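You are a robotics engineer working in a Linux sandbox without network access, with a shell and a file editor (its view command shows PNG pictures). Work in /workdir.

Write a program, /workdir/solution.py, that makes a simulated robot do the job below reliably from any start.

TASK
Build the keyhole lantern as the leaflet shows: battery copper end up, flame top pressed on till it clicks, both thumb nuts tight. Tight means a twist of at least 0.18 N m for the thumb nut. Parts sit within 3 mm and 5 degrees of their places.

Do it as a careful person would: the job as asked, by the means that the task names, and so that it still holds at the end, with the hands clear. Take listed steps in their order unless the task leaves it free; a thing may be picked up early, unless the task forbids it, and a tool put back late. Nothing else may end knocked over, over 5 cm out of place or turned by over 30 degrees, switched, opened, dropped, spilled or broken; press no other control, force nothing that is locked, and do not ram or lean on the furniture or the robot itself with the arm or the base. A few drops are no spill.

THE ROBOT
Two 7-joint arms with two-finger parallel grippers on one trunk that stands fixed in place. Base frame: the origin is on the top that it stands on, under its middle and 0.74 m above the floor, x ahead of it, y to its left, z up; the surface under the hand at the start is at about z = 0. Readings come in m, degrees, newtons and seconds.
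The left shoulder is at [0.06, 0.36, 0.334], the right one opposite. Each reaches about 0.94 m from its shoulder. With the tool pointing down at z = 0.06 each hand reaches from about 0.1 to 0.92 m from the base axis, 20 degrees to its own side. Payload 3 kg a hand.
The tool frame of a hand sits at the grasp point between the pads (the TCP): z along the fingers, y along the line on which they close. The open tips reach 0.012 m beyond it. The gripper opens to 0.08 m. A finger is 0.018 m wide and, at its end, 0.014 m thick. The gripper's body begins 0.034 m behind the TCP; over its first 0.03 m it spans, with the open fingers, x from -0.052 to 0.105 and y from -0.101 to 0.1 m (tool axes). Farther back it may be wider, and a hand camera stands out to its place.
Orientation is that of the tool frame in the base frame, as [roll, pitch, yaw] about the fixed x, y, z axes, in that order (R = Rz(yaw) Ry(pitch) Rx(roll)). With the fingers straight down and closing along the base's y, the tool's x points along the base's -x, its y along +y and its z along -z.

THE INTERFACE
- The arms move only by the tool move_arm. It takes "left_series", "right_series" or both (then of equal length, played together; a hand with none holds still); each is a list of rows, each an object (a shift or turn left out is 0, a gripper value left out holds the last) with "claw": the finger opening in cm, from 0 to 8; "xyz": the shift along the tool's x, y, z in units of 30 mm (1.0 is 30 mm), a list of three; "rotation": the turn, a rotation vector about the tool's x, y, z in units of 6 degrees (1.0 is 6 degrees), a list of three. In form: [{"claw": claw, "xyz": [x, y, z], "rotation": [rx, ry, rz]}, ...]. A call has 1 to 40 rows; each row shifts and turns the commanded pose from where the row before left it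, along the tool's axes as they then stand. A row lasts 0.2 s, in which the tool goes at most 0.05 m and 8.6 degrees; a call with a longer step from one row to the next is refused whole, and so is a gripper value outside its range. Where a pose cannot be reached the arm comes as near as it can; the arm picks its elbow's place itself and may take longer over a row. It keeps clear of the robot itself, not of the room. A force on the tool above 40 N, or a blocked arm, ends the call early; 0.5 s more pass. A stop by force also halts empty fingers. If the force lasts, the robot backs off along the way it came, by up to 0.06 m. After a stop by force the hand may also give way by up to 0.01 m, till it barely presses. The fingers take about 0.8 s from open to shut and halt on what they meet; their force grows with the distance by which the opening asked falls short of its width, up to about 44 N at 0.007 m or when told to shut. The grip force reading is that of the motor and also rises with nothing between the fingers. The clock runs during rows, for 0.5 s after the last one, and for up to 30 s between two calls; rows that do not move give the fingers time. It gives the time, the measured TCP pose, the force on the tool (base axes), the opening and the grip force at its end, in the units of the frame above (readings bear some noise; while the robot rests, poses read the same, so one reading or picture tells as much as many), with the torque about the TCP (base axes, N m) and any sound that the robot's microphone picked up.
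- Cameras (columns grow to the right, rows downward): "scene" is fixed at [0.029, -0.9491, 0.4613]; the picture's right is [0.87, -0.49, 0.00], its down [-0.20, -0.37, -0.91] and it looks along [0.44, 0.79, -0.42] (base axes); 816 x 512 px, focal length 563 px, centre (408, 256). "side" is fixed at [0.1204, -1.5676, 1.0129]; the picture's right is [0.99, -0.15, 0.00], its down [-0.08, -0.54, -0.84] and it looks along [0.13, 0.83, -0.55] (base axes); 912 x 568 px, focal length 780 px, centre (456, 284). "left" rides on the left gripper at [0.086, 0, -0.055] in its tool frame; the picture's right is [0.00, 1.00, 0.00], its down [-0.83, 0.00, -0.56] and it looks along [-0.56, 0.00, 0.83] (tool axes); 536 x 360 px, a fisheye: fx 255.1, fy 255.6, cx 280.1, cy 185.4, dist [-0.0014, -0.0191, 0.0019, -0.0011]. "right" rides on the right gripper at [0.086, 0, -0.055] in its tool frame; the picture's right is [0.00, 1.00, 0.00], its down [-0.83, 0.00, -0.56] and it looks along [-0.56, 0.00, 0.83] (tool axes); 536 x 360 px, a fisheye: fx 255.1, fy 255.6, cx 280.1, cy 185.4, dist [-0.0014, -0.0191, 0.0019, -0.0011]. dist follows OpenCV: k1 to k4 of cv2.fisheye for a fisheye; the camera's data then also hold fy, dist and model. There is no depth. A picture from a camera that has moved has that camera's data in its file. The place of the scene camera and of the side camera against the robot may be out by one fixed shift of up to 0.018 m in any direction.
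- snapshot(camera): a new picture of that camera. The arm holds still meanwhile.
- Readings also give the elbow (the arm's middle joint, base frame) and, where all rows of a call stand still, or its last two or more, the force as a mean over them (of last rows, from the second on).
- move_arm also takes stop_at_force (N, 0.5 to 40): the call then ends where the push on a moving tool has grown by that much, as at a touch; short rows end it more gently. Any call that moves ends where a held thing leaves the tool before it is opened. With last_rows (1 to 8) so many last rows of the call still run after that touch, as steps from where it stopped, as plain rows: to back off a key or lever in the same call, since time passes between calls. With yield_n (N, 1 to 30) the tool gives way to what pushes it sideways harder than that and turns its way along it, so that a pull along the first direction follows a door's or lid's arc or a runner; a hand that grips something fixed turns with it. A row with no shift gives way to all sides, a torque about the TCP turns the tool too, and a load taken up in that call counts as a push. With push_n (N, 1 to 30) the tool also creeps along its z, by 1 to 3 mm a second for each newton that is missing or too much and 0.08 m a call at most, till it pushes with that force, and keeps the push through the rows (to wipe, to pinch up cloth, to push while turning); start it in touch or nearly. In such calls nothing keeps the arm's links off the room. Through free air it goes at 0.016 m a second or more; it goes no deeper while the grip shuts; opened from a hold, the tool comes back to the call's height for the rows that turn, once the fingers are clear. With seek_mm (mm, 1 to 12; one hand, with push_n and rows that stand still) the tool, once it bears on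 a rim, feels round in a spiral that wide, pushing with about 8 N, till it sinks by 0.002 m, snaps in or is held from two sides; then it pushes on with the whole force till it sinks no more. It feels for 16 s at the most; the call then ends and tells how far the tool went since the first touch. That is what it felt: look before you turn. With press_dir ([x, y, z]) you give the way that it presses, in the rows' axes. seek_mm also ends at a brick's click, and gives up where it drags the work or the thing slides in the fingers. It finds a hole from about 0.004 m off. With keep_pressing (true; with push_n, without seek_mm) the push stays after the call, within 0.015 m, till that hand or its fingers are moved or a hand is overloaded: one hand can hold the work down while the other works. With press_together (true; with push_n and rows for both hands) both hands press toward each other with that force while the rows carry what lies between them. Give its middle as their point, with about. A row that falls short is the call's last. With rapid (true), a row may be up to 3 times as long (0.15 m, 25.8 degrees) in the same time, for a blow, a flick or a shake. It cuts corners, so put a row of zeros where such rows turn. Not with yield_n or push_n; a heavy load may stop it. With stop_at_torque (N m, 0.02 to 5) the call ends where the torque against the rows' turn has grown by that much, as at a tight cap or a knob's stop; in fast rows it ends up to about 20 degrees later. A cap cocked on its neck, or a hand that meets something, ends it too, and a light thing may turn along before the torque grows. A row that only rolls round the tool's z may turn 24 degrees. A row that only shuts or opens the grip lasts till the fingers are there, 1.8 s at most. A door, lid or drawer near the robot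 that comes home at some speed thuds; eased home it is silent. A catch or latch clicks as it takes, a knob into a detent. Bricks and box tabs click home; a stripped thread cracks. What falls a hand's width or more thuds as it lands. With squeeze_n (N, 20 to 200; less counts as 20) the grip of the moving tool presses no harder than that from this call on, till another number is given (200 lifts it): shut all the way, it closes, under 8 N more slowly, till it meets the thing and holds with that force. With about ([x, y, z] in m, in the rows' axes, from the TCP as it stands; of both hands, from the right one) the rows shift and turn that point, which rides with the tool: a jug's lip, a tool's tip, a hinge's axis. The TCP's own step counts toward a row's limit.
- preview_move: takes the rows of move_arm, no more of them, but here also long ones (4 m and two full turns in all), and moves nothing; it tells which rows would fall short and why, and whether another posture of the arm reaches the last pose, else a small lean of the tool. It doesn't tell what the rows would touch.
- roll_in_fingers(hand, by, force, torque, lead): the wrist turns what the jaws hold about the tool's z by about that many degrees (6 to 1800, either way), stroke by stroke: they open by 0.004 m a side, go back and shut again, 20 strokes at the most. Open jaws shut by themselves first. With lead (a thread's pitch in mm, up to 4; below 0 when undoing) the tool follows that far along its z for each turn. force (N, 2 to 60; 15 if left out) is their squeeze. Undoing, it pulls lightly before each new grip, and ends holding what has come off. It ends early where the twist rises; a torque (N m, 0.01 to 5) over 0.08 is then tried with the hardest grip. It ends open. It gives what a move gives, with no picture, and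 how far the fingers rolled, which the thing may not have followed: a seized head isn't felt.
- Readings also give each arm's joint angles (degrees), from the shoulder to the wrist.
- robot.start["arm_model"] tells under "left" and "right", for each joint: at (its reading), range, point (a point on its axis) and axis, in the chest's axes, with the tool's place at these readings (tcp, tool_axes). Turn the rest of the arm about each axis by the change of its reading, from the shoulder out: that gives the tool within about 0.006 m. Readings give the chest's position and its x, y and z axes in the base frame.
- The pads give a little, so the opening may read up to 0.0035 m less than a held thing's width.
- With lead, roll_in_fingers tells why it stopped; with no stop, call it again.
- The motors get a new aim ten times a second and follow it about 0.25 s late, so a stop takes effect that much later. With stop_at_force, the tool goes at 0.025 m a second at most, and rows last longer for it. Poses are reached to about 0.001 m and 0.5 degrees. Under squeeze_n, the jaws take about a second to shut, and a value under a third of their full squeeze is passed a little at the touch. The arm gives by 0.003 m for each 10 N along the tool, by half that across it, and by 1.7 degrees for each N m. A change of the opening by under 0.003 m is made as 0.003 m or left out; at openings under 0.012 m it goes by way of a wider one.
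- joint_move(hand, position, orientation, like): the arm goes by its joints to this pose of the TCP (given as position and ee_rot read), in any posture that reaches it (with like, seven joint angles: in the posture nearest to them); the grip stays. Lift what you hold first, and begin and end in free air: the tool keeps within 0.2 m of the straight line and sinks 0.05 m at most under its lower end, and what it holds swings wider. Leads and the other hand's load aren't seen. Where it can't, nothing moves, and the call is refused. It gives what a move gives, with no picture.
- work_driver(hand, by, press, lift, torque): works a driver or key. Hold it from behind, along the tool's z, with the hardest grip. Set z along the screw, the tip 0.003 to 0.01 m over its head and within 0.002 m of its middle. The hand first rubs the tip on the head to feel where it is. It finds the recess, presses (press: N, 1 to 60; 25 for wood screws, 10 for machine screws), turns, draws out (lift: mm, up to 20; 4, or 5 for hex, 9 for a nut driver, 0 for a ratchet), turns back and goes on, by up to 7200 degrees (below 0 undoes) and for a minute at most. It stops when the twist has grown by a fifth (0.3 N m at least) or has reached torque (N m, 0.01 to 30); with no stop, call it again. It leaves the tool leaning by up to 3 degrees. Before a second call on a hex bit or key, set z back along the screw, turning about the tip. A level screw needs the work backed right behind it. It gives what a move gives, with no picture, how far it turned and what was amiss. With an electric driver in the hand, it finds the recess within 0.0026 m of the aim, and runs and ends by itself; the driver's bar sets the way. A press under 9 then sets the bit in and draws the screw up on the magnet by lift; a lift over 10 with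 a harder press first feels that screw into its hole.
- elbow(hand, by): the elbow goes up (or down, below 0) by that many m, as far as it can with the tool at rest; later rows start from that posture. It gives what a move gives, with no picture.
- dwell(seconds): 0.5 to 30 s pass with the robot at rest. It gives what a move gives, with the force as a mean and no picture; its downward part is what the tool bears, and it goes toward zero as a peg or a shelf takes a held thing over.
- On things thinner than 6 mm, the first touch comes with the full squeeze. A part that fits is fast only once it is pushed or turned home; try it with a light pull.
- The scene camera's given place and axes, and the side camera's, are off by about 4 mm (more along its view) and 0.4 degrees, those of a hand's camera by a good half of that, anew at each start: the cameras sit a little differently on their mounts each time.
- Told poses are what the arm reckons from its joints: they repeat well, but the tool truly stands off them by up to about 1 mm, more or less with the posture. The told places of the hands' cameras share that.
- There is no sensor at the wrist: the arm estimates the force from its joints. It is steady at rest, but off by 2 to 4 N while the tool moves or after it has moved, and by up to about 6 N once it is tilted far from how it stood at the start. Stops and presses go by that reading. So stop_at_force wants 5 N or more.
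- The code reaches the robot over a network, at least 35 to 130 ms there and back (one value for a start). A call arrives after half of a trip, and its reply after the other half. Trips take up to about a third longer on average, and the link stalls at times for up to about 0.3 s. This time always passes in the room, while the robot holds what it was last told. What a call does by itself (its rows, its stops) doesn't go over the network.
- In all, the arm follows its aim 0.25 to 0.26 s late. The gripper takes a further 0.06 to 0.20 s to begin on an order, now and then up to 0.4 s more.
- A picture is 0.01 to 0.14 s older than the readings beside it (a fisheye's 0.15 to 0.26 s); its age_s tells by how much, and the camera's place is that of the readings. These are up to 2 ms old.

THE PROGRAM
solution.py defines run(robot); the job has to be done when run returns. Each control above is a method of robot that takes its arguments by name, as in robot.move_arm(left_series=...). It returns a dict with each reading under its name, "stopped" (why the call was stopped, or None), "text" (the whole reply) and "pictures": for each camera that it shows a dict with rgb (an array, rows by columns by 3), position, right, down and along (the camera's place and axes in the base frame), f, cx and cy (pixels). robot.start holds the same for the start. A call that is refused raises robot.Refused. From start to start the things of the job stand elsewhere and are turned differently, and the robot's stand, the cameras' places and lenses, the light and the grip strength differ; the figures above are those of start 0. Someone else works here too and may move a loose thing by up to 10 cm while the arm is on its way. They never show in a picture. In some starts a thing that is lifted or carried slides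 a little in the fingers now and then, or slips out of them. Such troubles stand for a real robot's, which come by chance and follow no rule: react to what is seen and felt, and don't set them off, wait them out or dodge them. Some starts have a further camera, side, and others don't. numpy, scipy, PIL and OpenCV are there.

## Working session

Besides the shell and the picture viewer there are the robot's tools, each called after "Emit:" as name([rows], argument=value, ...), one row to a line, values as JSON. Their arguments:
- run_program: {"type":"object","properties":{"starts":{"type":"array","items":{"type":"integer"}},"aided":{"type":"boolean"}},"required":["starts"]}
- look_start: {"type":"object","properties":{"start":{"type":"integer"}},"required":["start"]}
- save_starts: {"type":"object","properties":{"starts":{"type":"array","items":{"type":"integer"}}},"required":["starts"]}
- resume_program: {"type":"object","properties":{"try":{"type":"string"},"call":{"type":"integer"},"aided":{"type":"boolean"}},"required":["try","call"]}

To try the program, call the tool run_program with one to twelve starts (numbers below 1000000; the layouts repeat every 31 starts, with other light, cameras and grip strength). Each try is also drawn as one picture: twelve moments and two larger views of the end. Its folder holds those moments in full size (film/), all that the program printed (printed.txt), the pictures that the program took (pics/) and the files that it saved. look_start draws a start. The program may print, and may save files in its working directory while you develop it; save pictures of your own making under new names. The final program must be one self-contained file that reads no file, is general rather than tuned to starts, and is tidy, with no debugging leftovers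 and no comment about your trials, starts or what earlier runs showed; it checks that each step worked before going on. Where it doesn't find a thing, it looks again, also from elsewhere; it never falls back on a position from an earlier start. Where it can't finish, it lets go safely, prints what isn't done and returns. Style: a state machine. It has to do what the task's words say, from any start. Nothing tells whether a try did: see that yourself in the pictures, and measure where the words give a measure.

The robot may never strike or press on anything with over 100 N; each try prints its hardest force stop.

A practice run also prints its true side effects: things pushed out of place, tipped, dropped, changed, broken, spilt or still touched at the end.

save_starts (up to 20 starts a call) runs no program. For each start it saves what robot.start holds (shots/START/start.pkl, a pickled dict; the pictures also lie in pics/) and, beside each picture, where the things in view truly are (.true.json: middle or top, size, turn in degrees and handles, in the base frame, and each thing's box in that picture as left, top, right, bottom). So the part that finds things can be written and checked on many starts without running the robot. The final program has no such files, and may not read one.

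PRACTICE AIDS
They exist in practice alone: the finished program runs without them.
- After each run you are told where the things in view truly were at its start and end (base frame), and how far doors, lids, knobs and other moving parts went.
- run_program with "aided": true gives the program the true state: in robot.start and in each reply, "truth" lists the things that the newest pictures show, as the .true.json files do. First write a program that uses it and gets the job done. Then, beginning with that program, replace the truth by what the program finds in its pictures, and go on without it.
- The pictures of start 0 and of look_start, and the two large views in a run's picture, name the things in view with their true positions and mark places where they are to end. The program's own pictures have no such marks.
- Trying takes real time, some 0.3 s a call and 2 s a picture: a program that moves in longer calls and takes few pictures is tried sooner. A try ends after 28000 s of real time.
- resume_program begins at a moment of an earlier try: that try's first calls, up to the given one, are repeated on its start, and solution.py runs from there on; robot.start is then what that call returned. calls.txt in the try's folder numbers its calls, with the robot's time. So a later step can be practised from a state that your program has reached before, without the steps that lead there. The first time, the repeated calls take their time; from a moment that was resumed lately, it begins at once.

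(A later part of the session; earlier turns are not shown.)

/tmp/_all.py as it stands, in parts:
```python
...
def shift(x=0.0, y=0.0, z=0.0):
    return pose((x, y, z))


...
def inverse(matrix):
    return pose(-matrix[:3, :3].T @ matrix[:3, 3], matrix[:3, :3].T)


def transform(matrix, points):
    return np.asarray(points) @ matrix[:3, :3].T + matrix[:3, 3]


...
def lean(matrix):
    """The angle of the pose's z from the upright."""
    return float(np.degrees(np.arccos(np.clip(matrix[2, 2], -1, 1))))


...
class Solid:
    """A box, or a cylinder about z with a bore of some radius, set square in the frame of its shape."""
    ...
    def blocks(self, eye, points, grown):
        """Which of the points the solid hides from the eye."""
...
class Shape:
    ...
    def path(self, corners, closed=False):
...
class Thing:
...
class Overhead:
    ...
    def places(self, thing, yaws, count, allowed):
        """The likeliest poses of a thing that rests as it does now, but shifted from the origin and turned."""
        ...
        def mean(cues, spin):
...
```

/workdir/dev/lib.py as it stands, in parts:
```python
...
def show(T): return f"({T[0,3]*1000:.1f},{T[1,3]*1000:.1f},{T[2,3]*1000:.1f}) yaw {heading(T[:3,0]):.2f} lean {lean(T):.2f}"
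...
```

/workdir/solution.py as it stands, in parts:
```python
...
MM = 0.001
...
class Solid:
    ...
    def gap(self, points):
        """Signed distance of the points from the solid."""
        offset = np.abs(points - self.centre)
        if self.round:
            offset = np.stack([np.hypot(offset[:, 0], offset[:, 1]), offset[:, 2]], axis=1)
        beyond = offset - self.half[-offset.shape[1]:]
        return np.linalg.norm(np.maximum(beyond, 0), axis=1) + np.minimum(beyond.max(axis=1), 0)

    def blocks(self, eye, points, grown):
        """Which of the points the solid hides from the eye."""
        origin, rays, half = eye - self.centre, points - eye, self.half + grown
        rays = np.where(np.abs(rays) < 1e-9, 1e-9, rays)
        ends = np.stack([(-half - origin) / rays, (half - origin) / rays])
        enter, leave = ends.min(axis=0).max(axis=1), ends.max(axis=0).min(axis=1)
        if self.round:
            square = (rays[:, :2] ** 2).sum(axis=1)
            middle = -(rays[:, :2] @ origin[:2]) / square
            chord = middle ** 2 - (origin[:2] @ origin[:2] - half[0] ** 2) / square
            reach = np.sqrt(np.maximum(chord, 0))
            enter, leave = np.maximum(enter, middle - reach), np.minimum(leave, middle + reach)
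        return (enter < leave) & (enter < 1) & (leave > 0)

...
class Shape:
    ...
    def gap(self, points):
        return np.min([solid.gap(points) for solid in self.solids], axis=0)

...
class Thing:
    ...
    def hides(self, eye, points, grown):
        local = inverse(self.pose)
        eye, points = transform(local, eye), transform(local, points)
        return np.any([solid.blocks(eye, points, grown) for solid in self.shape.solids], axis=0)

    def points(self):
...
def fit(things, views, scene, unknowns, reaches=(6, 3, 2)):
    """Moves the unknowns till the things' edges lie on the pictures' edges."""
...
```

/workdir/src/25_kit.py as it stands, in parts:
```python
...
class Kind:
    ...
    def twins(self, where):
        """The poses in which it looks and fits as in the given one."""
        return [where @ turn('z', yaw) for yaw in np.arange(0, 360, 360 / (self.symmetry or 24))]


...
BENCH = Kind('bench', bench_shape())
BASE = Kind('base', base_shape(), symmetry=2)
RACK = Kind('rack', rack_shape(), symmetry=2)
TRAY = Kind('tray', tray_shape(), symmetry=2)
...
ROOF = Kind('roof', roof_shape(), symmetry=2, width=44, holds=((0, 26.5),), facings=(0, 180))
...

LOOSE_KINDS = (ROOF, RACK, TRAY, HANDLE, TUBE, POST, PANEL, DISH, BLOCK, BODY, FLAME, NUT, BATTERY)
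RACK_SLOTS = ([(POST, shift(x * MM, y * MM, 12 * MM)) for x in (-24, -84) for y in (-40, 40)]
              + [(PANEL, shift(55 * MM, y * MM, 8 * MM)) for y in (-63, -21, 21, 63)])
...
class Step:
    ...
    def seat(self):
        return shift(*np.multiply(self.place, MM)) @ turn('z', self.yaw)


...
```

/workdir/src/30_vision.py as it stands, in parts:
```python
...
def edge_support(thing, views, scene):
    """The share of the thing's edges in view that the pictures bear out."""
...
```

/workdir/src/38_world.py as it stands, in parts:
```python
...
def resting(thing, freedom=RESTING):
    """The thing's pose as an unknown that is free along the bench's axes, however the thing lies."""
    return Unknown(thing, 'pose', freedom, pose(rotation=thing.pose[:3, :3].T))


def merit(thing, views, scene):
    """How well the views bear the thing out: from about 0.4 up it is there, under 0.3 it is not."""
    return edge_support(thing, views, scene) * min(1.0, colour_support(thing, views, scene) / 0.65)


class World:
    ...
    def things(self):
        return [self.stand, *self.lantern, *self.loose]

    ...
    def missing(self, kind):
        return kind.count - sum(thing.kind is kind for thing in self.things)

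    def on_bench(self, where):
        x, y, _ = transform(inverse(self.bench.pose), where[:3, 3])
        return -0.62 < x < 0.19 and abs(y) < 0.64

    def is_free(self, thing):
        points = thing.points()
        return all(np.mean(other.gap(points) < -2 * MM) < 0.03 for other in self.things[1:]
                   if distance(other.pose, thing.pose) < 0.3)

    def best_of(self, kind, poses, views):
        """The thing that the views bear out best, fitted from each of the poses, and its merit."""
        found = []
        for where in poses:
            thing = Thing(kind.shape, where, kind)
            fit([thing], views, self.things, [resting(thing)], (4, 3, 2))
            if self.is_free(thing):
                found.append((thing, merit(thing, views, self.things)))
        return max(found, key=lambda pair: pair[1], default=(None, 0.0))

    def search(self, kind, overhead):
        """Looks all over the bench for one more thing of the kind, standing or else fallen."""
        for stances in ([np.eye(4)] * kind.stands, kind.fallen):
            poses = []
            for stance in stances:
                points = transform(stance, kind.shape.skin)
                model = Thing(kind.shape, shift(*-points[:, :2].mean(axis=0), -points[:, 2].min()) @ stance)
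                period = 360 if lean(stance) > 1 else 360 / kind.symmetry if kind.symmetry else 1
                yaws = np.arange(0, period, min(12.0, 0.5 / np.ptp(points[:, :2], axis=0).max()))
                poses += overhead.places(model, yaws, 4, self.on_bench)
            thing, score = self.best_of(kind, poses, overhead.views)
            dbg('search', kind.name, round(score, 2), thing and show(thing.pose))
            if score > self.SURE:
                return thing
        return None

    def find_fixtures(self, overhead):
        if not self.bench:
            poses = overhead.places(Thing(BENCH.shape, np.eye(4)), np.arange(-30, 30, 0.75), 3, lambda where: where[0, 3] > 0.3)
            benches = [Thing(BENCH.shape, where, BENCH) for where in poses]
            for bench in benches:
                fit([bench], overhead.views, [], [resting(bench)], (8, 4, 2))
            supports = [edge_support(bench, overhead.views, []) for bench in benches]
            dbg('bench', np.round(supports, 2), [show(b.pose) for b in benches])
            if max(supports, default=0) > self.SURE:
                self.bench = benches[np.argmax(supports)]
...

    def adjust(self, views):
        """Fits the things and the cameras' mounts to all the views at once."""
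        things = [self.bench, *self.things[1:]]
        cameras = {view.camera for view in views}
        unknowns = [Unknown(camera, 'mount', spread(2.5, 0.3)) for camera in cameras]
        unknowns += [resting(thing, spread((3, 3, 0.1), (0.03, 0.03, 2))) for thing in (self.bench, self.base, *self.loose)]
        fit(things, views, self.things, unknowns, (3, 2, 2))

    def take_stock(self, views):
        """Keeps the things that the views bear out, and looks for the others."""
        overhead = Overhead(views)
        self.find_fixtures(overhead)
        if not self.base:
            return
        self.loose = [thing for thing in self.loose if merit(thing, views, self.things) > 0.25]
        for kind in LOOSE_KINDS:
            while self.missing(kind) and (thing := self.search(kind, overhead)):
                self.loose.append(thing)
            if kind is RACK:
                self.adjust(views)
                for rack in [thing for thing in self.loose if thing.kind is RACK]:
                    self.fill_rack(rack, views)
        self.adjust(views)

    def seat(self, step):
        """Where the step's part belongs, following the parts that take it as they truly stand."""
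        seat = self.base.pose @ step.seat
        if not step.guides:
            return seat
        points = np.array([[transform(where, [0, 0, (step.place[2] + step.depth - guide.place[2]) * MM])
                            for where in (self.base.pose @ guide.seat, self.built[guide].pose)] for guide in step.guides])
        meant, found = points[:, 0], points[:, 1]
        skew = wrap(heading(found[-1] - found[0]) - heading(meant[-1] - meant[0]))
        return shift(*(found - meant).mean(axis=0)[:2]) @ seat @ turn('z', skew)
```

```bash
cd /workdir && cat dev/lib.py dev/world.py dev/dbg.py dev/x_survey.py dev/truth.py /tmp/z.py; ls runs runs/007_start0 runs/007_start0/pics view
```

```text
import glob, json, re, sys, os, time
_src=''.join(open(f).read() for f in sorted(glob.glob('/workdir/src/*.py')))
open('/tmp/_all.py','w').write(_src)
exec(compile(_src,'/tmp/_all.py','exec'))
sys.path.insert(0,'/workdir/dev')
VERBOSE=[True]
def dbg(*a):
    if VERBOSE[0]: print(*a)
from mont import mont
from truth import things as true_things
_M=pose((0.0856,0,-0.0546),Rotation.from_matrix(np.array([[0,1,0],[-0.8266,0,-0.5628],[-0.5628,0,0.8266]]).T).as_matrix())
def load_pic(path):
    pic=json.load(open(path.replace('.png','.json'))); pic['rgb']=cv2.imread(path)[:,:,::-1].copy(); return pic
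def load_view(path,camera,opening=0.08):
    pic=load_pic(path)
    tool=None
    if pic.get('model'):
        axes=np.array([pic['right'],pic['down'],pic['along']]).T
        tool=pose(pic['position'],Rotation.from_matrix(axes).as_matrix())@inverse(_M)
    v=View(pic,camera,tool,opening); v.name=path; return v
def overlay(view,things,scene,zoom=3,crop=None,size=None):
    im=view.rgb[:,:,::-1].astype(np.uint8)
    trs=[t for th in things if len(t:=Trace(th,view,scene,2))]
    x0,y0,x1,y1=0,0,im.shape[1],im.shape[0]
    if crop is not None:
        P=view.project(np.vstack([th.points() for th in things]))
        x0,y0=np.clip(P.min(0)-crop,0,[x1-10,y1-10]).astype(int); x1,y1=np.clip(P.max(0)+crop,[x0+10,y0+10],[x1,y1]).astype(int)
    if size: zoom=size/max(x1-x0,y1-y0)
    im=cv2.resize(im[y0:y1,x0:x1],None,fx=zoom,fy=zoom,interpolation=cv2.INTER_CUBIC)
    for t in trs:
        m,w=t.misses(1.0)
        for p,mm,ww in zip(t.pixels,m,w):
            q=((p-[x0,y0]+0.5)*zoom-0.5)
            cv2.circle(im,(int(q[0]*16),int(q[1]*16)),16,(255,255,0) if ww>0.3 and abs(mm)<0.8 else (255,0,255),-1,cv2.LINE_AA,4)
    return im
def fit_dims(things,builder,dims,free,views,scene,unknowns,rounds=(4,3,2,2,2),sigma=2.0):
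    dims=dict(dims); d0=dict(dims)
    stiff=np.concatenate([u.spread for u in unknowns]+[np.full(len(free),sigma)])**-2.
    for reach in rounds:
        sh=builder(**dims)
        for t in things: t.shape=sh
        trs=[t for th in things for v in views if len(t:=Trace(th,v,scene,reach))]
        alt=[builder(**{**dims,k:dims[k]+1e-4}) for k in free]
        L=[]
        for t in trs:
            eye=transform(inverse(t.thing.pose),t.view.pose[:3,3]); g=t.leverage(t.thing.pose)[:,:3]
            o=sh.outline(eye)
            cols=[(((a.outline(eye)-o)[t.shown,:3]*g).sum(1)/1e-4 if len(a.outline(eye))==len(o) else 0*g[:,0]) for a in alt]
            L.append(np.hstack([u.leverage(t) for u in unknowns]+[np.array(cols).T.reshape(len(t),-1)]))
        L=np.vstack(L); width=reach*0.5
        m,tr=np.hstack([t.misses(width) for t in trs]); step=np.zeros(L.shape[1])
        tw=np.concatenate([u.twist for u in unknowns]+[[dims[k]-d0[k] for k in free]])
        for _ in range(5):
            w=tr/(1+((m-L@step)/(0.6*width))**2)**2
            H=L.T@(L*w[:,None])+np.diag(stiff); step=np.linalg.solve(H,L.T@(w*m)-stiff*tw)
        for i,u in enumerate(unknowns): u.move(step[6*i:6*i+6])
        for k,s in zip(free,step[6*len(unknowns):]): dims[k]+=s
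    sd=np.sqrt(np.diag(np.linalg.inv(H)))[6*len(unknowns):]
    sh=builder(**dims)
    for t in things: t.shape=sh
    print({k:f'{dims[k]:.2f}+-{s:.2f}' for k,s in zip(free,sd)})
    return dims
def show(T): return f"({T[0,3]*1000:.1f},{T[1,3]*1000:.1f},{T[2,3]*1000:.1f}) yaw {heading(T[:3,0]):.2f} lean {lean(T):.2f}"
def tw(T): t=twist_between(np.eye(4),T); return np.round(np.r_[t[:3]*1000,np.degrees(t[3:])],2)
np.set_printoptions(suppress=True,linewidth=200)
from lib import *
KINDS=dict(dish=DISH,body=BODY,battery=BATTERY,flame=FLAME,tube=TUBE,post=POST,panel=PANEL,roof=ROOF,handle=HANDLE,nut=NUT)
def truth_things(s):
    out=[]
    for t in true_things(s%31):
        k=[KINDS[k] for k in KINDS if k in t['name']][0]
        out.append(Thing(k.shape,shift(t['centre'][0],t['centre'][1],t['foot_top_z'][0])@turn('z',t['yaw']),k))
    return out
def survey_views(d,n=10):
    cl,cr=Camera(),Camera()
    V=[load_view(f,cl if 'left' in f else cr) for f in sorted(glob.glob(f'{d}/pics/*t.png'),key=lambda f:int(f.split('/')[-1].split('_')[0])) if '/000_' not in f][:n]
    for c in (cl,cr): c.balance([v for v in V if v.camera is c])
    return V,cl,cr


import time as _time
_LOG = {'file': None, 'link': None, 'calls': 0, 't0': _time.time()}
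def show(T): return f"({T[0,3]*1000:.1f},{T[1,3]*1000:.1f},{T[2,3]*1000:.1f}) yaw {heading(T[:3,0]):.1f} lean {lean(T):.1f}"
def tw(T): t = twist_between(np.eye(4), T); return np.round(np.r_[t[:3] * 1000, np.degrees(t[3:])], 2)
np.set_printoptions(suppress=True, linewidth=200)
def dbg(*a):
    if _LOG['file'] is None: _LOG['file'] = open('log.txt', 'w')
    print(f"[{_LOG['calls']} {_LOG['link'].readings['time_s'] if _LOG['link'] else 0:.0f}s]", *a, file=_LOG['file'], flush=True)
_call = Link.call
def _counted(self, control, **kw):
    _LOG['link'] = self; _LOG['calls'] += 1
    reply = _call(self, control, **kw)
    if reply.get('stopped'): dbg('   stopped:', reply['stopped'][:110])
    extra = [l for l in reply['text'].split('\n') if control != 'snapshot' and not l.startswith(('time_s', 'left_', 'right_', 'chest', 'stop', 'left joints', 'right joints', 'every row'))]
    if extra: dbg('   said:', control, ' | '.join(extra)[:400])
    return reply
Link.call = _counted

LENS = (0.0856, 0.0, -0.0546)
def camera_at(position, yaw, pitch):
    return shift(*position) @ hand_down(yaw, pitch) @ inverse(pose(LENS))
SURVEY = [((0.36, 0.50, 0.40), 20, -30), ((0.20, 0.52, 0.40), 70, -25), ((0.40, 0.28, 0.42), -50, -30), ((0.20, 0.14, 0.40), -20, -30), ((0.42, 0.04, 0.42), -110, -30)]
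def run(robot):
    link = Link(robot)
    arms = [Arm(link, 'left'), Arm(link, 'right')]
    def go(a, T):
        (q,), (ok,) = a.chain.postures(T[None])
        t0 = link.readings['time_s']
        a.swing(T, q)
        print(a.side, ok, q.round(), 'got', (a.joints - q).round(), 'err', (twist_between(T, a.tool) * [1000, 1000, 1000, 57, 57, 57]).round(1), round(link.readings['time_s'] - t0, 1), link.readings['stopped'])
    def park(a):
        s = np.sign(a.chain.shoulder[1])
        go(a, shift(0.20, 0.68 * s, 0.45) @ hand_down(20 * s))
    for a in arms:
        T = a.aim.copy(); T[2, 3] = 0.42
        a.play(glide(a.aim, T))
    for a in arms: park(a)
    print(link.readings['text'])
    for a in arms:
        s = np.sign(a.chain.shoulder[1])
        for (x, y, z), yaw, pitch in SURVEY:
            go(a, camera_at((x, y * s, z), yaw * s, pitch)); a.look()
        park(a)
    link.call('snapshot', camera='scene')
import json,glob
def things(s):
    th={}
    for f in glob.glob(f'/workdir/shots/{s}/pics/*.true.json'):
        for t in json.load(open(f))['things']:
            th[(t['name'],tuple(t['centre']))]=t
    return [th[k] for k in sorted(th)]
import sys; sys.path.insert(0,'dev')
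from world import *
import lib, pickle
for s in map(int,sys.argv[1:]):
    lib.VERBOSE[0]=s==1
    V,cl,cr=survey_views(f'runs/007_start{s}')
    t0=time.time(); W=World(); W.take_stock(V)
    print(s,round(time.time()-t0,1),'missing',[k.name for k in LOOSE_KINDS if W.missing(k)],'err',[round(min([distance(t.pose,u.pose) for u in W.loose if u.kind is t.kind],default=9)*1000,1) for t in truth_things(s)],'min merit',min((round(merit(t,V,W.things),2),t.kind.name) for t in W.loose))
runs:
003_start0
004_start0
005_start0
006_start16
006_start27
007_start0
007_start1
007_start10
007_start2
007_start3
007_start4
007_start5
007_start6
007_start7
007_start8
007_start9

runs/007_start0:
calls.txt
film
film.png
pics
printed.txt
solution.py

runs/007_start0/pics:
000_left.json
000_left.png
000_right.json
000_right.png
000_scene.json
000_scene.png
000_side.json
000_side.png
008_left.json
008_left.png
012_left.json
012_left.png
015_left.json
015_left.png
019_left.json
019_left.png
022_left.json
022_left.png
027_right.json
027_right.png
031_right.json
031_right.png
035_right.json
035_right.png
038_right.json
038_right.png
042_right.json
042_right.png
045_scene.json
045_scene.png

view:
a.png
b.png
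m1.png
m2.png
m3.png
```

View /workdir/start0/pics/000_scene.png

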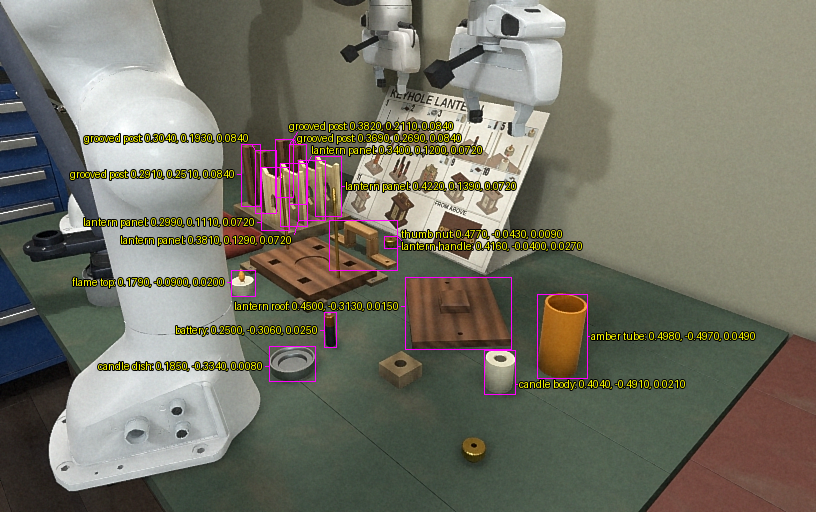

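View /workdir/start0/pics/000_side.png

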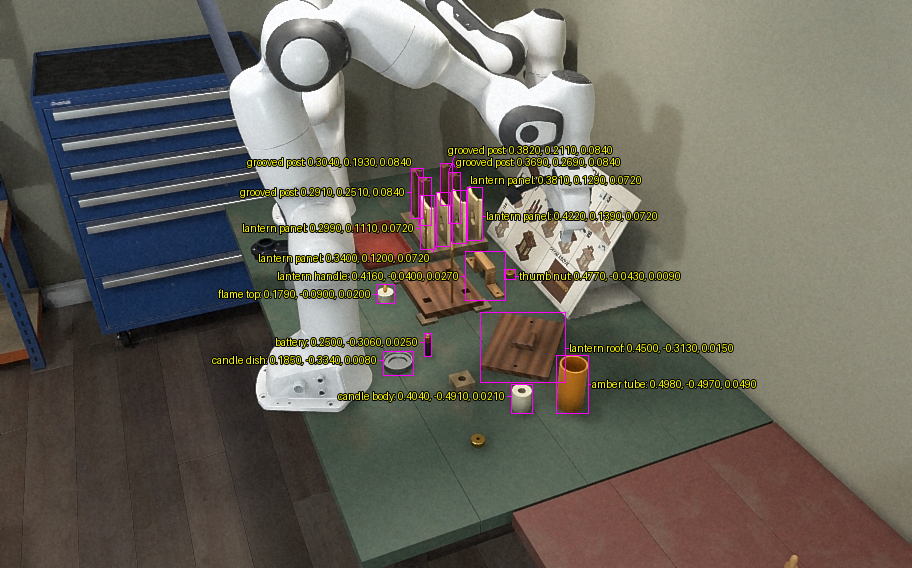

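```bash
cd /workdir && sed -i 's/lib.VERBOSE\[0\]=s==1/lib.VERBOSE[0]=len(sys.argv)<5/' /tmp/z.py && cp /tmp/z.py dev/t_stock.py && (OMP_NUM_THREADS=1 python3 dev/t_stock.py 10 7 > /tmp/o1 & OMP_NUM_THREADS=1 python3 dev/t_stock.py 5 > /tmp/o2; wait); cat /tmp/o1 /tmp/o2
```

```text
bench [0.5  0.19 0.31] ['(526.4,77.1,0.1) yaw 0.62 lean 0.01', '(379.1,73.0,0.0) yaw 1.41 lean 0.04', '(621.1,78.6,-0.1) yaw 0.69 lean 0.02']
search base 0.37 (305.5,75.1,-0.2) yaw 91.27 lean 0.00
search base 0.0 None
bench [0.54 0.22 0.2 ] ['(516.2,3.7,0.3) yaw 2.61 lean 0.06', '(362.7,-4.3,0.1) yaw 2.29 lean 0.01', '(435.3,-0.8,0.0) yaw 2.45 lean 0.01']
search base 0.45 (295.8,-3.8,1.0) yaw 92.59 lean 0.02
search roof 0.62 (417.3,-213.3,-0.0) yaw 97.14 lean 0.02
search rack 0.27 (392.0,277.3,0.1) yaw 82.94 lean 0.00
search rack 0.0 None
search tray 0.77 (220.6,234.0,-0.5) yaw 92.28 lean 0.01
search handle 0.74 (433.5,29.5,0.1) yaw 84.78 lean 0.03
search amber tube 0.73 (200.9,-438.7,0.3) yaw 0.01 lean 0.01
search post 0.0 None
search post 0.2 (531.3,-61.3,12.1) yaw -112.73 lean 90.00
search panel 0.0 None
search panel 0.0 None
search dish 0.45 (58.7,-124.7,-0.1) yaw -0.00 lean 0.00
search block 0.85 (227.4,-329.8,-0.3) yaw 2.21 lean 0.00
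search candle body 0.8 (452.1,-363.1,0.1) yaw 0.00 lean 0.00
search flame top 0.68 (292.3,-311.5,-0.4) yaw -0.01 lean 0.00
search thumb nut 0.74 (243.9,-207.0,-0.2) yaw -0.00 lean 0.00
search thumb nut 0.8 (243.8,-207.0,-0.2) yaw -0.00 lean 0.00
search battery 0.66 (184.2,-141.7,0.2) yaw 0.00 lean 0.00
5 48.2 missing ['rack', 'post', 'panel'] err [0.9, 1.0, 0.7, 3.2, 0.9, 9000, 9000, 9000, 9000, 1.5, 9000, 9000, 9000, 9000, 1.2, 61.8] min merit (0.47, 'dish')Traceback (most recent call last):
  File "/workdir/dev/t_stock.py", line 8, in <module>
    print(s,round(time.time()-t0,1),'missing',[k.name for k in LOOSE_KINDS if W.missing(k)],'err',[round(min([distance(t.pose,u.pose) for u in W.loose if u.kind is t.kind],default=9)*1000,1) for t in truth_things(s)],'min merit',min((round(merit(t,V,W.things),2),t.kind.name) for t in W.loose))
                                                                                                                                                                                                                                     ~~~^^^^^^^^^^^^^^^^^^^^^^^^^^^^^^^^^^^^^^^^^^^^^^^^^^^^^^^^^^^^^
ValueError: min() iterable argument is empty
```

```bash
cd /workdir && python3 dev/mont.py view/a.png 4 0.75 $(ls runs/007_start10/pics/*t.png | grep -v 000_) runs/007_start10/pics/000_scene.png; cat dev/mont.py
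```

```text
import cv2, numpy as np, sys
def mont(files, cols, out, scale=1.0, labels=True):
    ims=[]
    for f in files:
        im=cv2.imread(f) if isinstance(f,str) else f
        if im is None: continue
        if scale!=1: im=cv2.resize(im,None,fx=scale,fy=scale,interpolation=cv2.INTER_AREA if scale<1 else cv2.INTER_CUBIC)
        if labels and isinstance(f,str): cv2.putText(im,f[-32:],(3,14),0,0.45,(0,255,255),1)
        ims.append(im)
    h=max(i.shape[0] for i in ims); w=max(i.shape[1] for i in ims)
    rows=(len(ims)+cols-1)//cols
    M=np.zeros((rows*h,cols*w,3),np.uint8)
    for k,i in enumerate(ims):
        M[k//cols*h:k//cols*h+i.shape[0],k%cols*w:k%cols*w+i.shape[1]]=i
    cv2.imwrite(out,M)
if __name__=='__main__':
    mont(sys.argv[4:],int(sys.argv[2]),sys.argv[1],float(sys.argv[3]))
```

View /workdir/view/a.png

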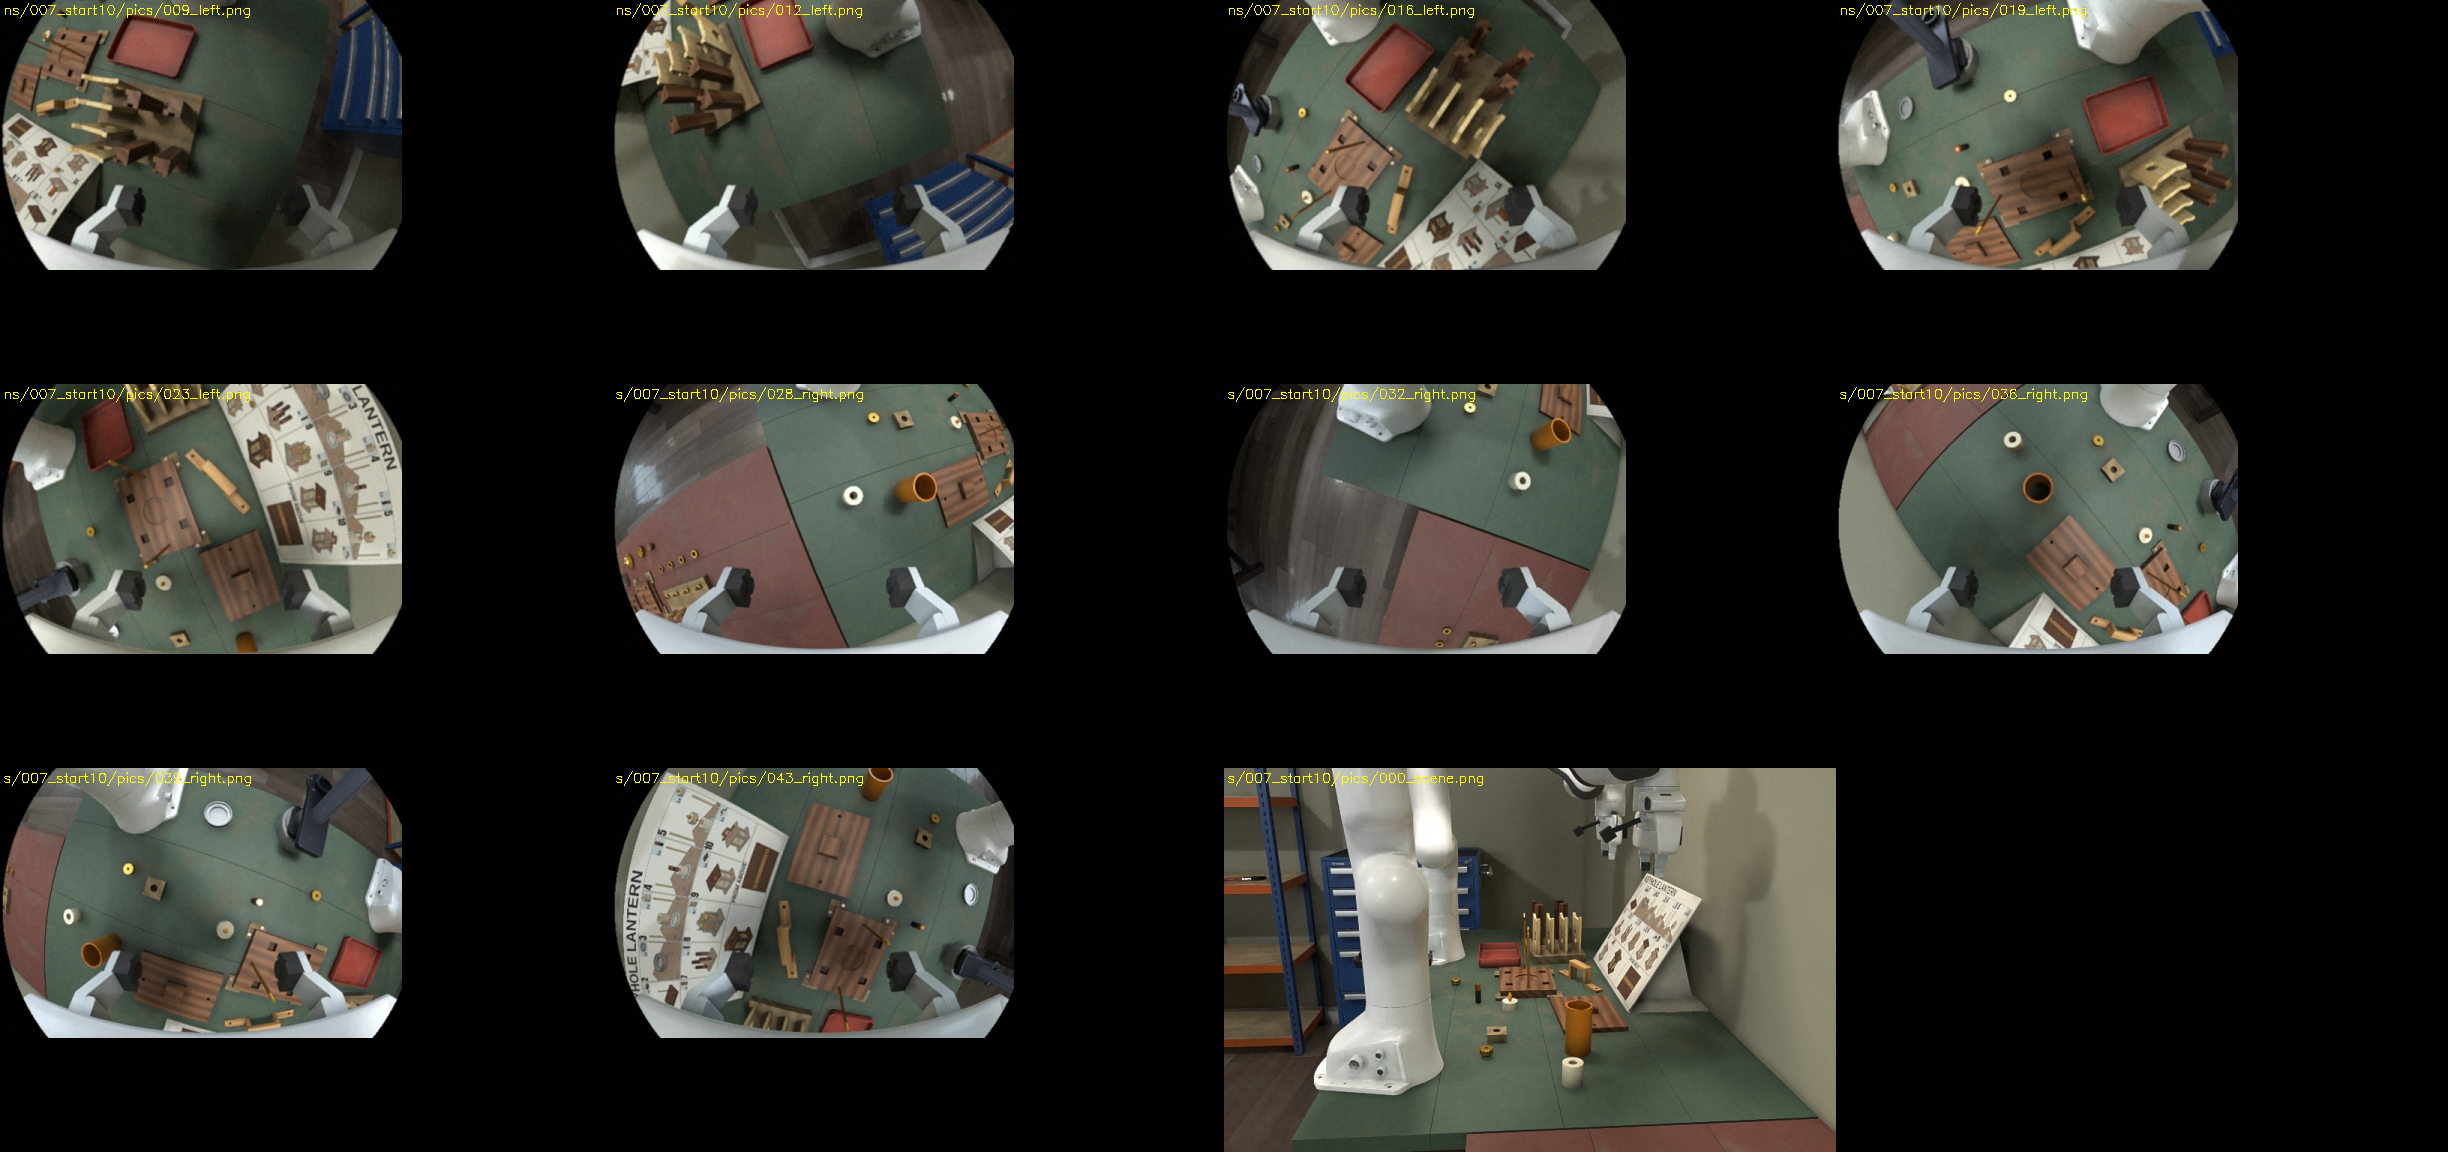

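```bash
cd /workdir && OMP_NUM_THREADS=1 python3 -m cProfile -s tottime dev/t_stock.py 1 2>&1 | grep -v '^search\|^rack\|^bench' | head -32 | cut -c1-170
```

```text
1 39.9 missing [] err [0.6, 0.9, 1.0, 1.1, 0.6, 0.3, 0.3, 0.5, 0.3, 0.4, 0.9, 0.9, 0.9, 0.9, 1.0, 0.4] min merit (0.59, 'post')
         9847161 function calls (9814589 primitive calls) in 43.644 seconds

   Ordered by: internal time

   ncalls  tottime  percall  cumtime  percall filename:lineno(function)
  1025857    7.481    0.000    7.481    0.000 {method 'reduce' of 'numpy.ufunc' objects}
      904    6.350    0.007   17.213    0.019 _all.py:763(mean)
   202883    6.106    0.000   13.642    0.000 _all.py:114(blocks)
    14793    2.521    0.000    2.521    0.000 {remap}
   168520    1.340    0.000    1.377    0.000 _all.py:41(transform)
   205800    1.284    0.000    1.468    0.000 shape_base.py:380(stack)
    23819    1.026    0.000    2.324    0.000 _all.py:534(project)
      110    0.979    0.009    2.286    0.021 _all.py:725(doubled_slopes)
     3090    0.621    0.000   18.267    0.006 _all.py:586(__init__)
      249    0.604    0.002    1.171    0.005 _all.py:492(likeness)
     4090    0.585    0.000   17.922    0.004 _all.py:550(sees)
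     6018    0.547    0.000    3.940    0.001 _all.py:567(contrast)
       57    0.536    0.009   16.759    0.294 _all.py:661(fit)
    73474    0.487    0.000    1.047    0.000 _all.py:37(inverse)
      641    0.478    0.001    0.646    0.001 _all.py:487(tint)
    43228    0.452    0.000   15.886    0.000 _all.py:234(hides)
     6638    0.431    0.000    1.032    0.000 _all.py:613(misses)
      227    0.387    0.002    8.951    0.039 _all.py:733(response)
       14    0.383    0.027   17.943    1.282 _all.py:758(places)
       28    0.378    0.013    8.464    0.302 _all.py:713(blend)
    23819    0.352    0.000    0.548    0.000 _polynomial_impl.py:711(polyval)
   244860    0.334    0.000    0.423    0.000 _all.py:772(<genexpr>)
    25313    0.307    0.000    1.052    0.000 _linalg.py:2623(norm)
    75707    0.301    0.000    0.405    0.000 _twodim_base_impl.py:176(eye)
    76664    0.287    0.000    0.287    0.000 {method 'astype' of 'numpy.ndarray' objects}
    14793    0.267    0.000    0.331    0.000 _arraypad_impl.py:85(_pad_simple)
```

```bash
cd /workdir && python3 - <<'E'
import re
p='src/10_geometry.py'; s=open(p).read()
s=s.replace('''        ends = np.stack([(-half - origin) / rays, (half - origin) / rays])
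        enter, leave = ends.min(axis=0).max(axis=1), ends.max(axis=0).min(axis=1)
''','''        middles, spans = (-origin / rays).T, np.abs(half / rays).T
        enter, leave = reduce(np.maximum, middles - spans), reduce(np.minimum, middles + spans)
''')
s=s.replace('from functools import cache, cached_property','from functools import cache, cached_property, reduce')
s=s.replace('''    @cached_property
    def skin(self):''','''    @cached_property
    def bounds(self):
        low = np.min([solid.centre - solid.half for solid in self.solids], axis=0)
        high = np.max([solid.centre + solid.half for solid in self.solids], axis=0)
        return Solid((low + high) / 2, (high - low) / 2)

    @cached_property
    def skin(self):''')
s=s.replace('''        return np.any([solid.blocks(eye, points, grown) for solid in self.shape.solids], axis=0)
''','''        hidden = self.shape.bounds.blocks(eye, points, grown)
        if hidden.any():
            hidden[hidden] = np.any([solid.blocks(eye, points[hidden], grown) for solid in self.shape.solids], axis=0)
        return hidden
''')
open(p,'w').write(s)

p='src/38_world.py'; s=open(p).read()
a=s.index('    def is_free(self, thing):'); b=s.index('    def adjust(self, views):')
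s=s[:a]+'''    def is_free(self, thing):
        """Whether it takes up no room that is known to be taken."""
        cores = transform(thing.pose, thing.shape.core)
        return all(np.mean(other.gap(cores) < 0) < 0.25 for other in self.things[1:])

    def candidates(self, kind, stances, overhead):
        """The likeliest places on the bench for a thing of the kind, in any of the stances."""
        for stance in stances:
            points = transform(stance, kind.shape.skin)
            model = Thing(kind.shape, shift(*-points[:, :2].mean(axis=0), -points[:, 2].min()) @ stance)
            period = 360 if lean(stance) > 1 else 360 / kind.symmetry if kind.symmetry else 1
            yaws = np.arange(0, period, min(12.0, 0.5 / np.ptp(points[:, :2], axis=0).max()))
            yield from overhead.places(model, yaws, 4, lambda where: self.on_bench(where) and self.is_free(replace(model, pose=where)))

    def best_of(self, kind, poses, views):
        """The thing that the views bear out best, fitted from each of the poses, and its merit."""
        found = []
        for where in poses:
            thing = Thing(kind.shape, where, kind)
            fit([thing], views, self.things, [resting(thing)], (4, 3, 2))
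            if self.is_free(thing):
                found.append((thing, merit(thing, views, self.things)))
        return max(found, key=lambda pair: pair[1], default=(None, 0.0))

    def search(self, kind, overhead):
        """Looks all over the bench for one more thing of the kind, standing or else fallen."""
        for stances in ([np.eye(4)] * kind.stands, kind.fallen):
            thing, score = self.best_of(kind, self.candidates(kind, stances, overhead), overhead.views)
            dbg('search', kind.name, round(score, 2), thing and show(thing.pose))
            if score > self.SURE:
                return thing
        return None

    def find_fixtures(self, overhead):
        """Finds the bench by its leaflet, and the base on it; they also show how the cameras are mounted."""
        views = overhead.views
        poses = overhead.places(Thing(BENCH.shape, np.eye(4)), np.arange(-30, 30, 0.75), 3, lambda where: where[0, 3] > 0.3)
        benches = [Thing(BENCH.shape, where, BENCH) for where in poses]
        for bench in benches:
            fit([bench], views, [], [resting(bench)], (8, 4, 2))
        self.bench = max(benches, key=lambda bench: edge_support(bench, views, []), default=None)
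        if self.bench:
            self.base, _ = self.best_of(BASE, self.candidates(BASE, [np.eye(4)], overhead), views)
        if self.base:
            self.adjust(views)
            dbg('fixtures', show(self.bench.pose), edge_support(self.bench, views, []), show(self.base.pose), merit(self.base, views, []))
        if not self.base or min(edge_support(self.bench, views, []), merit(self.base, views, [])) < 0.3:
            self.bench = self.base = None

    def find_rack(self, overhead):
        """Finds the rack along with the posts and panels in it, which hide much of it."""
        def stocked(where):
            rack = Thing(RACK.shape, where, RACK)
            parts = [Thing(kind.shape, where @ slot, kind) for kind, slot in RACK_SLOTS if self.missing(kind)]
            fit([rack], views, self.things + parts, [resting(rack)], (4, 3, 2))
            for part in parts:
                part.pose = rack.pose @ inverse(where) @ part.pose
            scores = [merit(thing, views, self.things + [rack, *parts]) for thing in (rack, *parts)]
            dbg('rack', show(rack.pose), np.round(scores, 2))
            return sorted(zip(scores, (rack, *parts)), key=lambda pair: -pair[0])

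        views = overhead.views
        poses = [twin for where in itertools.islice(self.candidates(RACK, [np.eye(4)], overhead), 2) for twin in RACK.twins(where)]
        for score, thing in max(map(stocked, poses), key=lambda pairs: sum(score for score, _ in pairs), default=[]):
            if score > 0.25 and self.missing(thing.kind):
                self.loose.append(thing)

'''+s[b:]
a=s.index('        self.find_fixtures(overhead)\n        if not self.base:'); b=s.index('    def seat(self, step)')
s=s[:a]+'''        if not self.base:
            self.find_fixtures(overhead)
        if not self.base:
            return
        self.loose = [thing for thing in self.loose if merit(thing, views, self.things) > 0.25]
        if self.missing(RACK):
            self.find_rack(overhead)
        for kind in LOOSE_KINDS:
            while self.missing(kind) and (thing := self.search(kind, overhead)):
                self.loose.append(thing)
        self.adjust(views)

'''+s[b:]
open(p,'w').write(s)

p='src/10_geometry.py'; s=open(p).read()
s=s.replace('''    @cached_property
    def paint(self):''','''    @cached_property
    def core(self):
        """Points a little way under the skin."""
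        return np.vstack([replace(solid, half=np.maximum(solid.half - 1.5 * MM, 0), bore=solid.bore and solid.bore + 1.5 * MM)
                          .skin(solid.half.max() / 3) for solid in self.solids])

    @cached_property
    def paint(self):''')
open(p,'w').write(s)
p='src/25_kit.py'; s=open(p).read()
s=s.replace('LOOSE_KINDS = (ROOF, RACK, TRAY,','LOOSE_KINDS = (ROOF, TRAY,')
open(p,'w').write(s)
E
sed -i "s/for k in LOOSE_KINDS if/for k in (RACK,*LOOSE_KINDS) if/" dev/t_stock.py
(OMP_NUM_THREADS=1 python3 dev/t_stock.py 10 7 > /tmp/o1 2>&1 & OMP_NUM_THREADS=1 python3 dev/t_stock.py 5 9 > /tmp/o2 2>&1; wait); cat /tmp/o1 /tmp/o2 | grep -v 'search .* 0\.[6-9]'
```

```text
fixtures (528.0,76.4,0.1) yaw 0.71 lean 0.02 0.6890946392309608 (308.2,73.6,-0.2) yaw 90.76 lean 0.00 0.7170693067765556
rack (407.1,367.3,-0.5) yaw 96.77 lean 0.01 [0.66 0.08 0.12 0.11 0.09 0.06 0.05 0.15 0.13]
rack (407.2,367.4,-0.6) yaw -83.30 lean 0.01 [0.71 0.5  0.51 0.47 0.51 0.66 0.72 0.69 0.66]
rack (379.0,364.0,-0.3) yaw 96.38 lean 0.01 [0.3  0.15 0.12 0.08 0.1  0.06 0.08 0.11 0.03]
rack (380.8,364.1,-0.3) yaw -83.79 lean 0.01 [0.27 0.17 0.15 0.07 0.09 0.05 0.13 0.13 0.12]
search dish 0.56 (34.1,-178.8,-0.1) yaw -0.00 lean 0.00
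10 31.0 missing [] err [0.5, 0.2, 0.6, 1.1, 0.7, 0.7, 0.6, 0.7, 0.2, 0.8, 0.7, 0.6, 0.7, 1.2, 0.9, 0.4] min merit (0.54, 'post')
fixtures (561.4,130.0,-0.0) yaw -4.09 lean 0.02 0.5553919776459608 (338.8,150.5,-0.1) yaw 86.14 lean 0.01 0.6726044074177231
rack (463.5,424.1,-0.3) yaw 82.04 lean 0.01 [0.71 0.12 0.19 0.07 0.1  0.02 0.08 0.11 0.13]
rack (463.5,424.1,-0.3) yaw -97.96 lean 0.01 [0.76 0.58 0.59 0.58 0.64 0.71 0.68 0.69 0.62]
rack (434.8,428.0,-0.1) yaw 82.35 lean 0.00 [0.32 0.18 0.14 0.08 0.1  0.06 0.1  0.1  0.03]
rack (435.4,428.0,-0.1) yaw -97.83 lean 0.00 [0.31 0.17 0.14 0.12 0.19 0.07 0.17 0.15 0.13]
search dish 0.54 (177.9,39.3,-0.4) yaw -0.01 lean 0.00
search flame top 0.55 (109.9,-33.8,-0.2) yaw -0.00 lean 0.00
search thumb nut 0.57 (300.8,-94.8,-0.1) yaw -0.00 lean 0.00
search thumb nut 0.55 (300.3,-159.9,-0.0) yaw 0.00 lean 0.00
7 28.3 missing [] err [0.5, 557.1, 0.6, 0.5, 1.0, 1.0, 1.1, 0.8, 1.0, 1.0, 0.9, 0.9, 1.1, 1.5, 1.2, 0.8] min merit (0.57, 'battery')
fixtures (515.8,3.6,0.3) yaw 2.28 lean 0.11 0.7581755837355392 (296.1,-5.2,1.0) yaw 92.33 lean 0.03 0.6796703717819821
rack (392.4,276.9,-0.4) yaw 83.60 lean 0.01 [0.57 0.16 0.14 0.12 0.07 0.15 0.1  0.17 0.11]
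rack (392.5,276.8,-0.4) yaw -96.35 lean 0.01 [0.6  0.49 0.48 0.55 0.5  0.72 0.73 0.7  0.72]
rack (425.3,273.0,-0.2) yaw 83.61 lean 0.01 [0.3  0.09 0.18 0.08 0.1  0.   0.09 0.13 0.09]
rack (425.2,273.0,-0.2) yaw -96.46 lean 0.01 [0.26 0.11 0.09 0.1  0.04 0.23 0.23 0.22 0.01]
search dish 0.45 (58.7,-124.7,-0.1) yaw -0.00 lean 0.00
5 32.1 missing [] err [1.0, 1.0, 0.8, 2.9, 1.0, 1.0, 1.3, 1.6, 1.1, 1.6, 1.4, 1.1, 1.5, 1.6, 1.2, 0.8] min merit (0.47, 'dish')
fixtures (546.2,131.2,-0.1) yaw -5.62 lean 0.06 0.7308214014080104 (326.5,151.0,0.4) yaw 84.40 lean 0.02 0.7552656876368601
rack (465.1,448.7,-0.2) yaw 86.20 lean 0.00 [0.71 0.14 0.22 0.08 0.1  0.03 0.08 0.09 0.15]
rack (465.0,448.6,-0.2) yaw -93.78 lean 0.00 [0.77 0.62 0.6  0.58 0.6  0.74 0.74 0.73 0.67]
rack (439.9,450.3,-0.0) yaw 86.28 lean 0.01 [0.28 0.17 0.16 0.08 0.06 0.02 0.11 0.1  0.02]
rack (440.1,450.4,0.0) yaw -93.74 lean 0.00 [0.28 0.28 0.22 0.14 0.16 0.05 0.15 0.15 0.16]
search dish 0.58 (100.6,149.1,-0.0) yaw -0.00 lean 0.00
9 28.1 missing [] err [0.7, 480.8, 0.9, 0.6, 0.8, 0.5, 0.6, 0.6, 0.8, 0.6, 0.7, 0.8, 0.4, 0.4, 1.4, 0.7] min merit (0.59, 'dish')
```

```bash
cd /workdir && grep 'battery' /tmp/o1 /tmp/o2; python3 -c "
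import sys; sys.path.insert(0,'dev')
from truth import things
for s in (7,9):
  for t in things(s)[:3]: print(s,t)
"; python3 dev/mont.py view/a.png 2 1 runs/007_start7/pics/000_scene.png runs/007_start9/pics/000_scene.png $(ls runs/007_start7/pics/*t.png | grep -v 000_ | sed -n '4p;9p')  $(ls runs/007_start9/pics/*t.png | grep -v 000_ | sed -n '4p;9p')
```

```text
/tmp/o1:search battery 0.67 (185.0,-44.0,0.1) yaw 0.00 lean 0.00
/tmp/o1:search battery 0.76 (547.4,343.0,-0.0) yaw -0.00 lean 0.00
/tmp/o1:7 28.3 missing [] err [0.5, 557.1, 0.6, 0.5, 1.0, 1.0, 1.1, 0.8, 1.0, 1.0, 0.9, 0.9, 1.1, 1.5, 1.2, 0.8] min merit (0.57, 'battery')
/tmp/o2:search battery 0.66 (184.3,-141.8,0.2) yaw 0.00 lean 0.00
/tmp/o2:search battery 0.69 (557.2,378.6,-0.0) yaw -0.00 lean 0.00
7 {'name': 'amber tube', 'centre': [0.287, -0.028, 0.049], 'size': [0.051, 0.051, 0.098], 'yaw': -102.0, 'tilt': 0, 'foot_top_z': [0.0, 0.098], 'box': [33, -4, 54, 28]}
7 {'name': 'battery', 'centre': [0.46, -0.207, 0.025], 'size': [0.014, 0.014, 0.05], 'yaw': 158.0, 'tilt': 0, 'foot_top_z': [0.0, 0.051], 'box': [7, 104, 13, 114]}
7 {'name': 'candle body', 'centre': [0.221, -0.254, 0.021], 'size': [0.036, 0.036, 0.042], 'yaw': -97.0, 'tilt': 0, 'foot_top_z': [0.0, 0.042]}
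9 {'name': 'amber tube', 'centre': [0.095, -0.003, 0.049], 'size': [0.051, 0.051, 0.098], 'yaw': -106.0, 'tilt': 0, 'foot_top_z': [0.0, 0.098]}
9 {'name': 'battery', 'centre': [0.219, 0.038, 0.025], 'size': [0.014, 0.014, 0.05], 'yaw': 91.0, 'tilt': 0, 'foot_top_z': [0.0, 0.051], 'box': [43, -28, 77, 7]}
9 {'name': 'candle body', 'centre': [0.252, -0.272, 0.021], 'size': [0.036, 0.036, 0.042], 'yaw': -149.0, 'tilt': 0, 'foot_top_z': [0.0, 0.042]}
```

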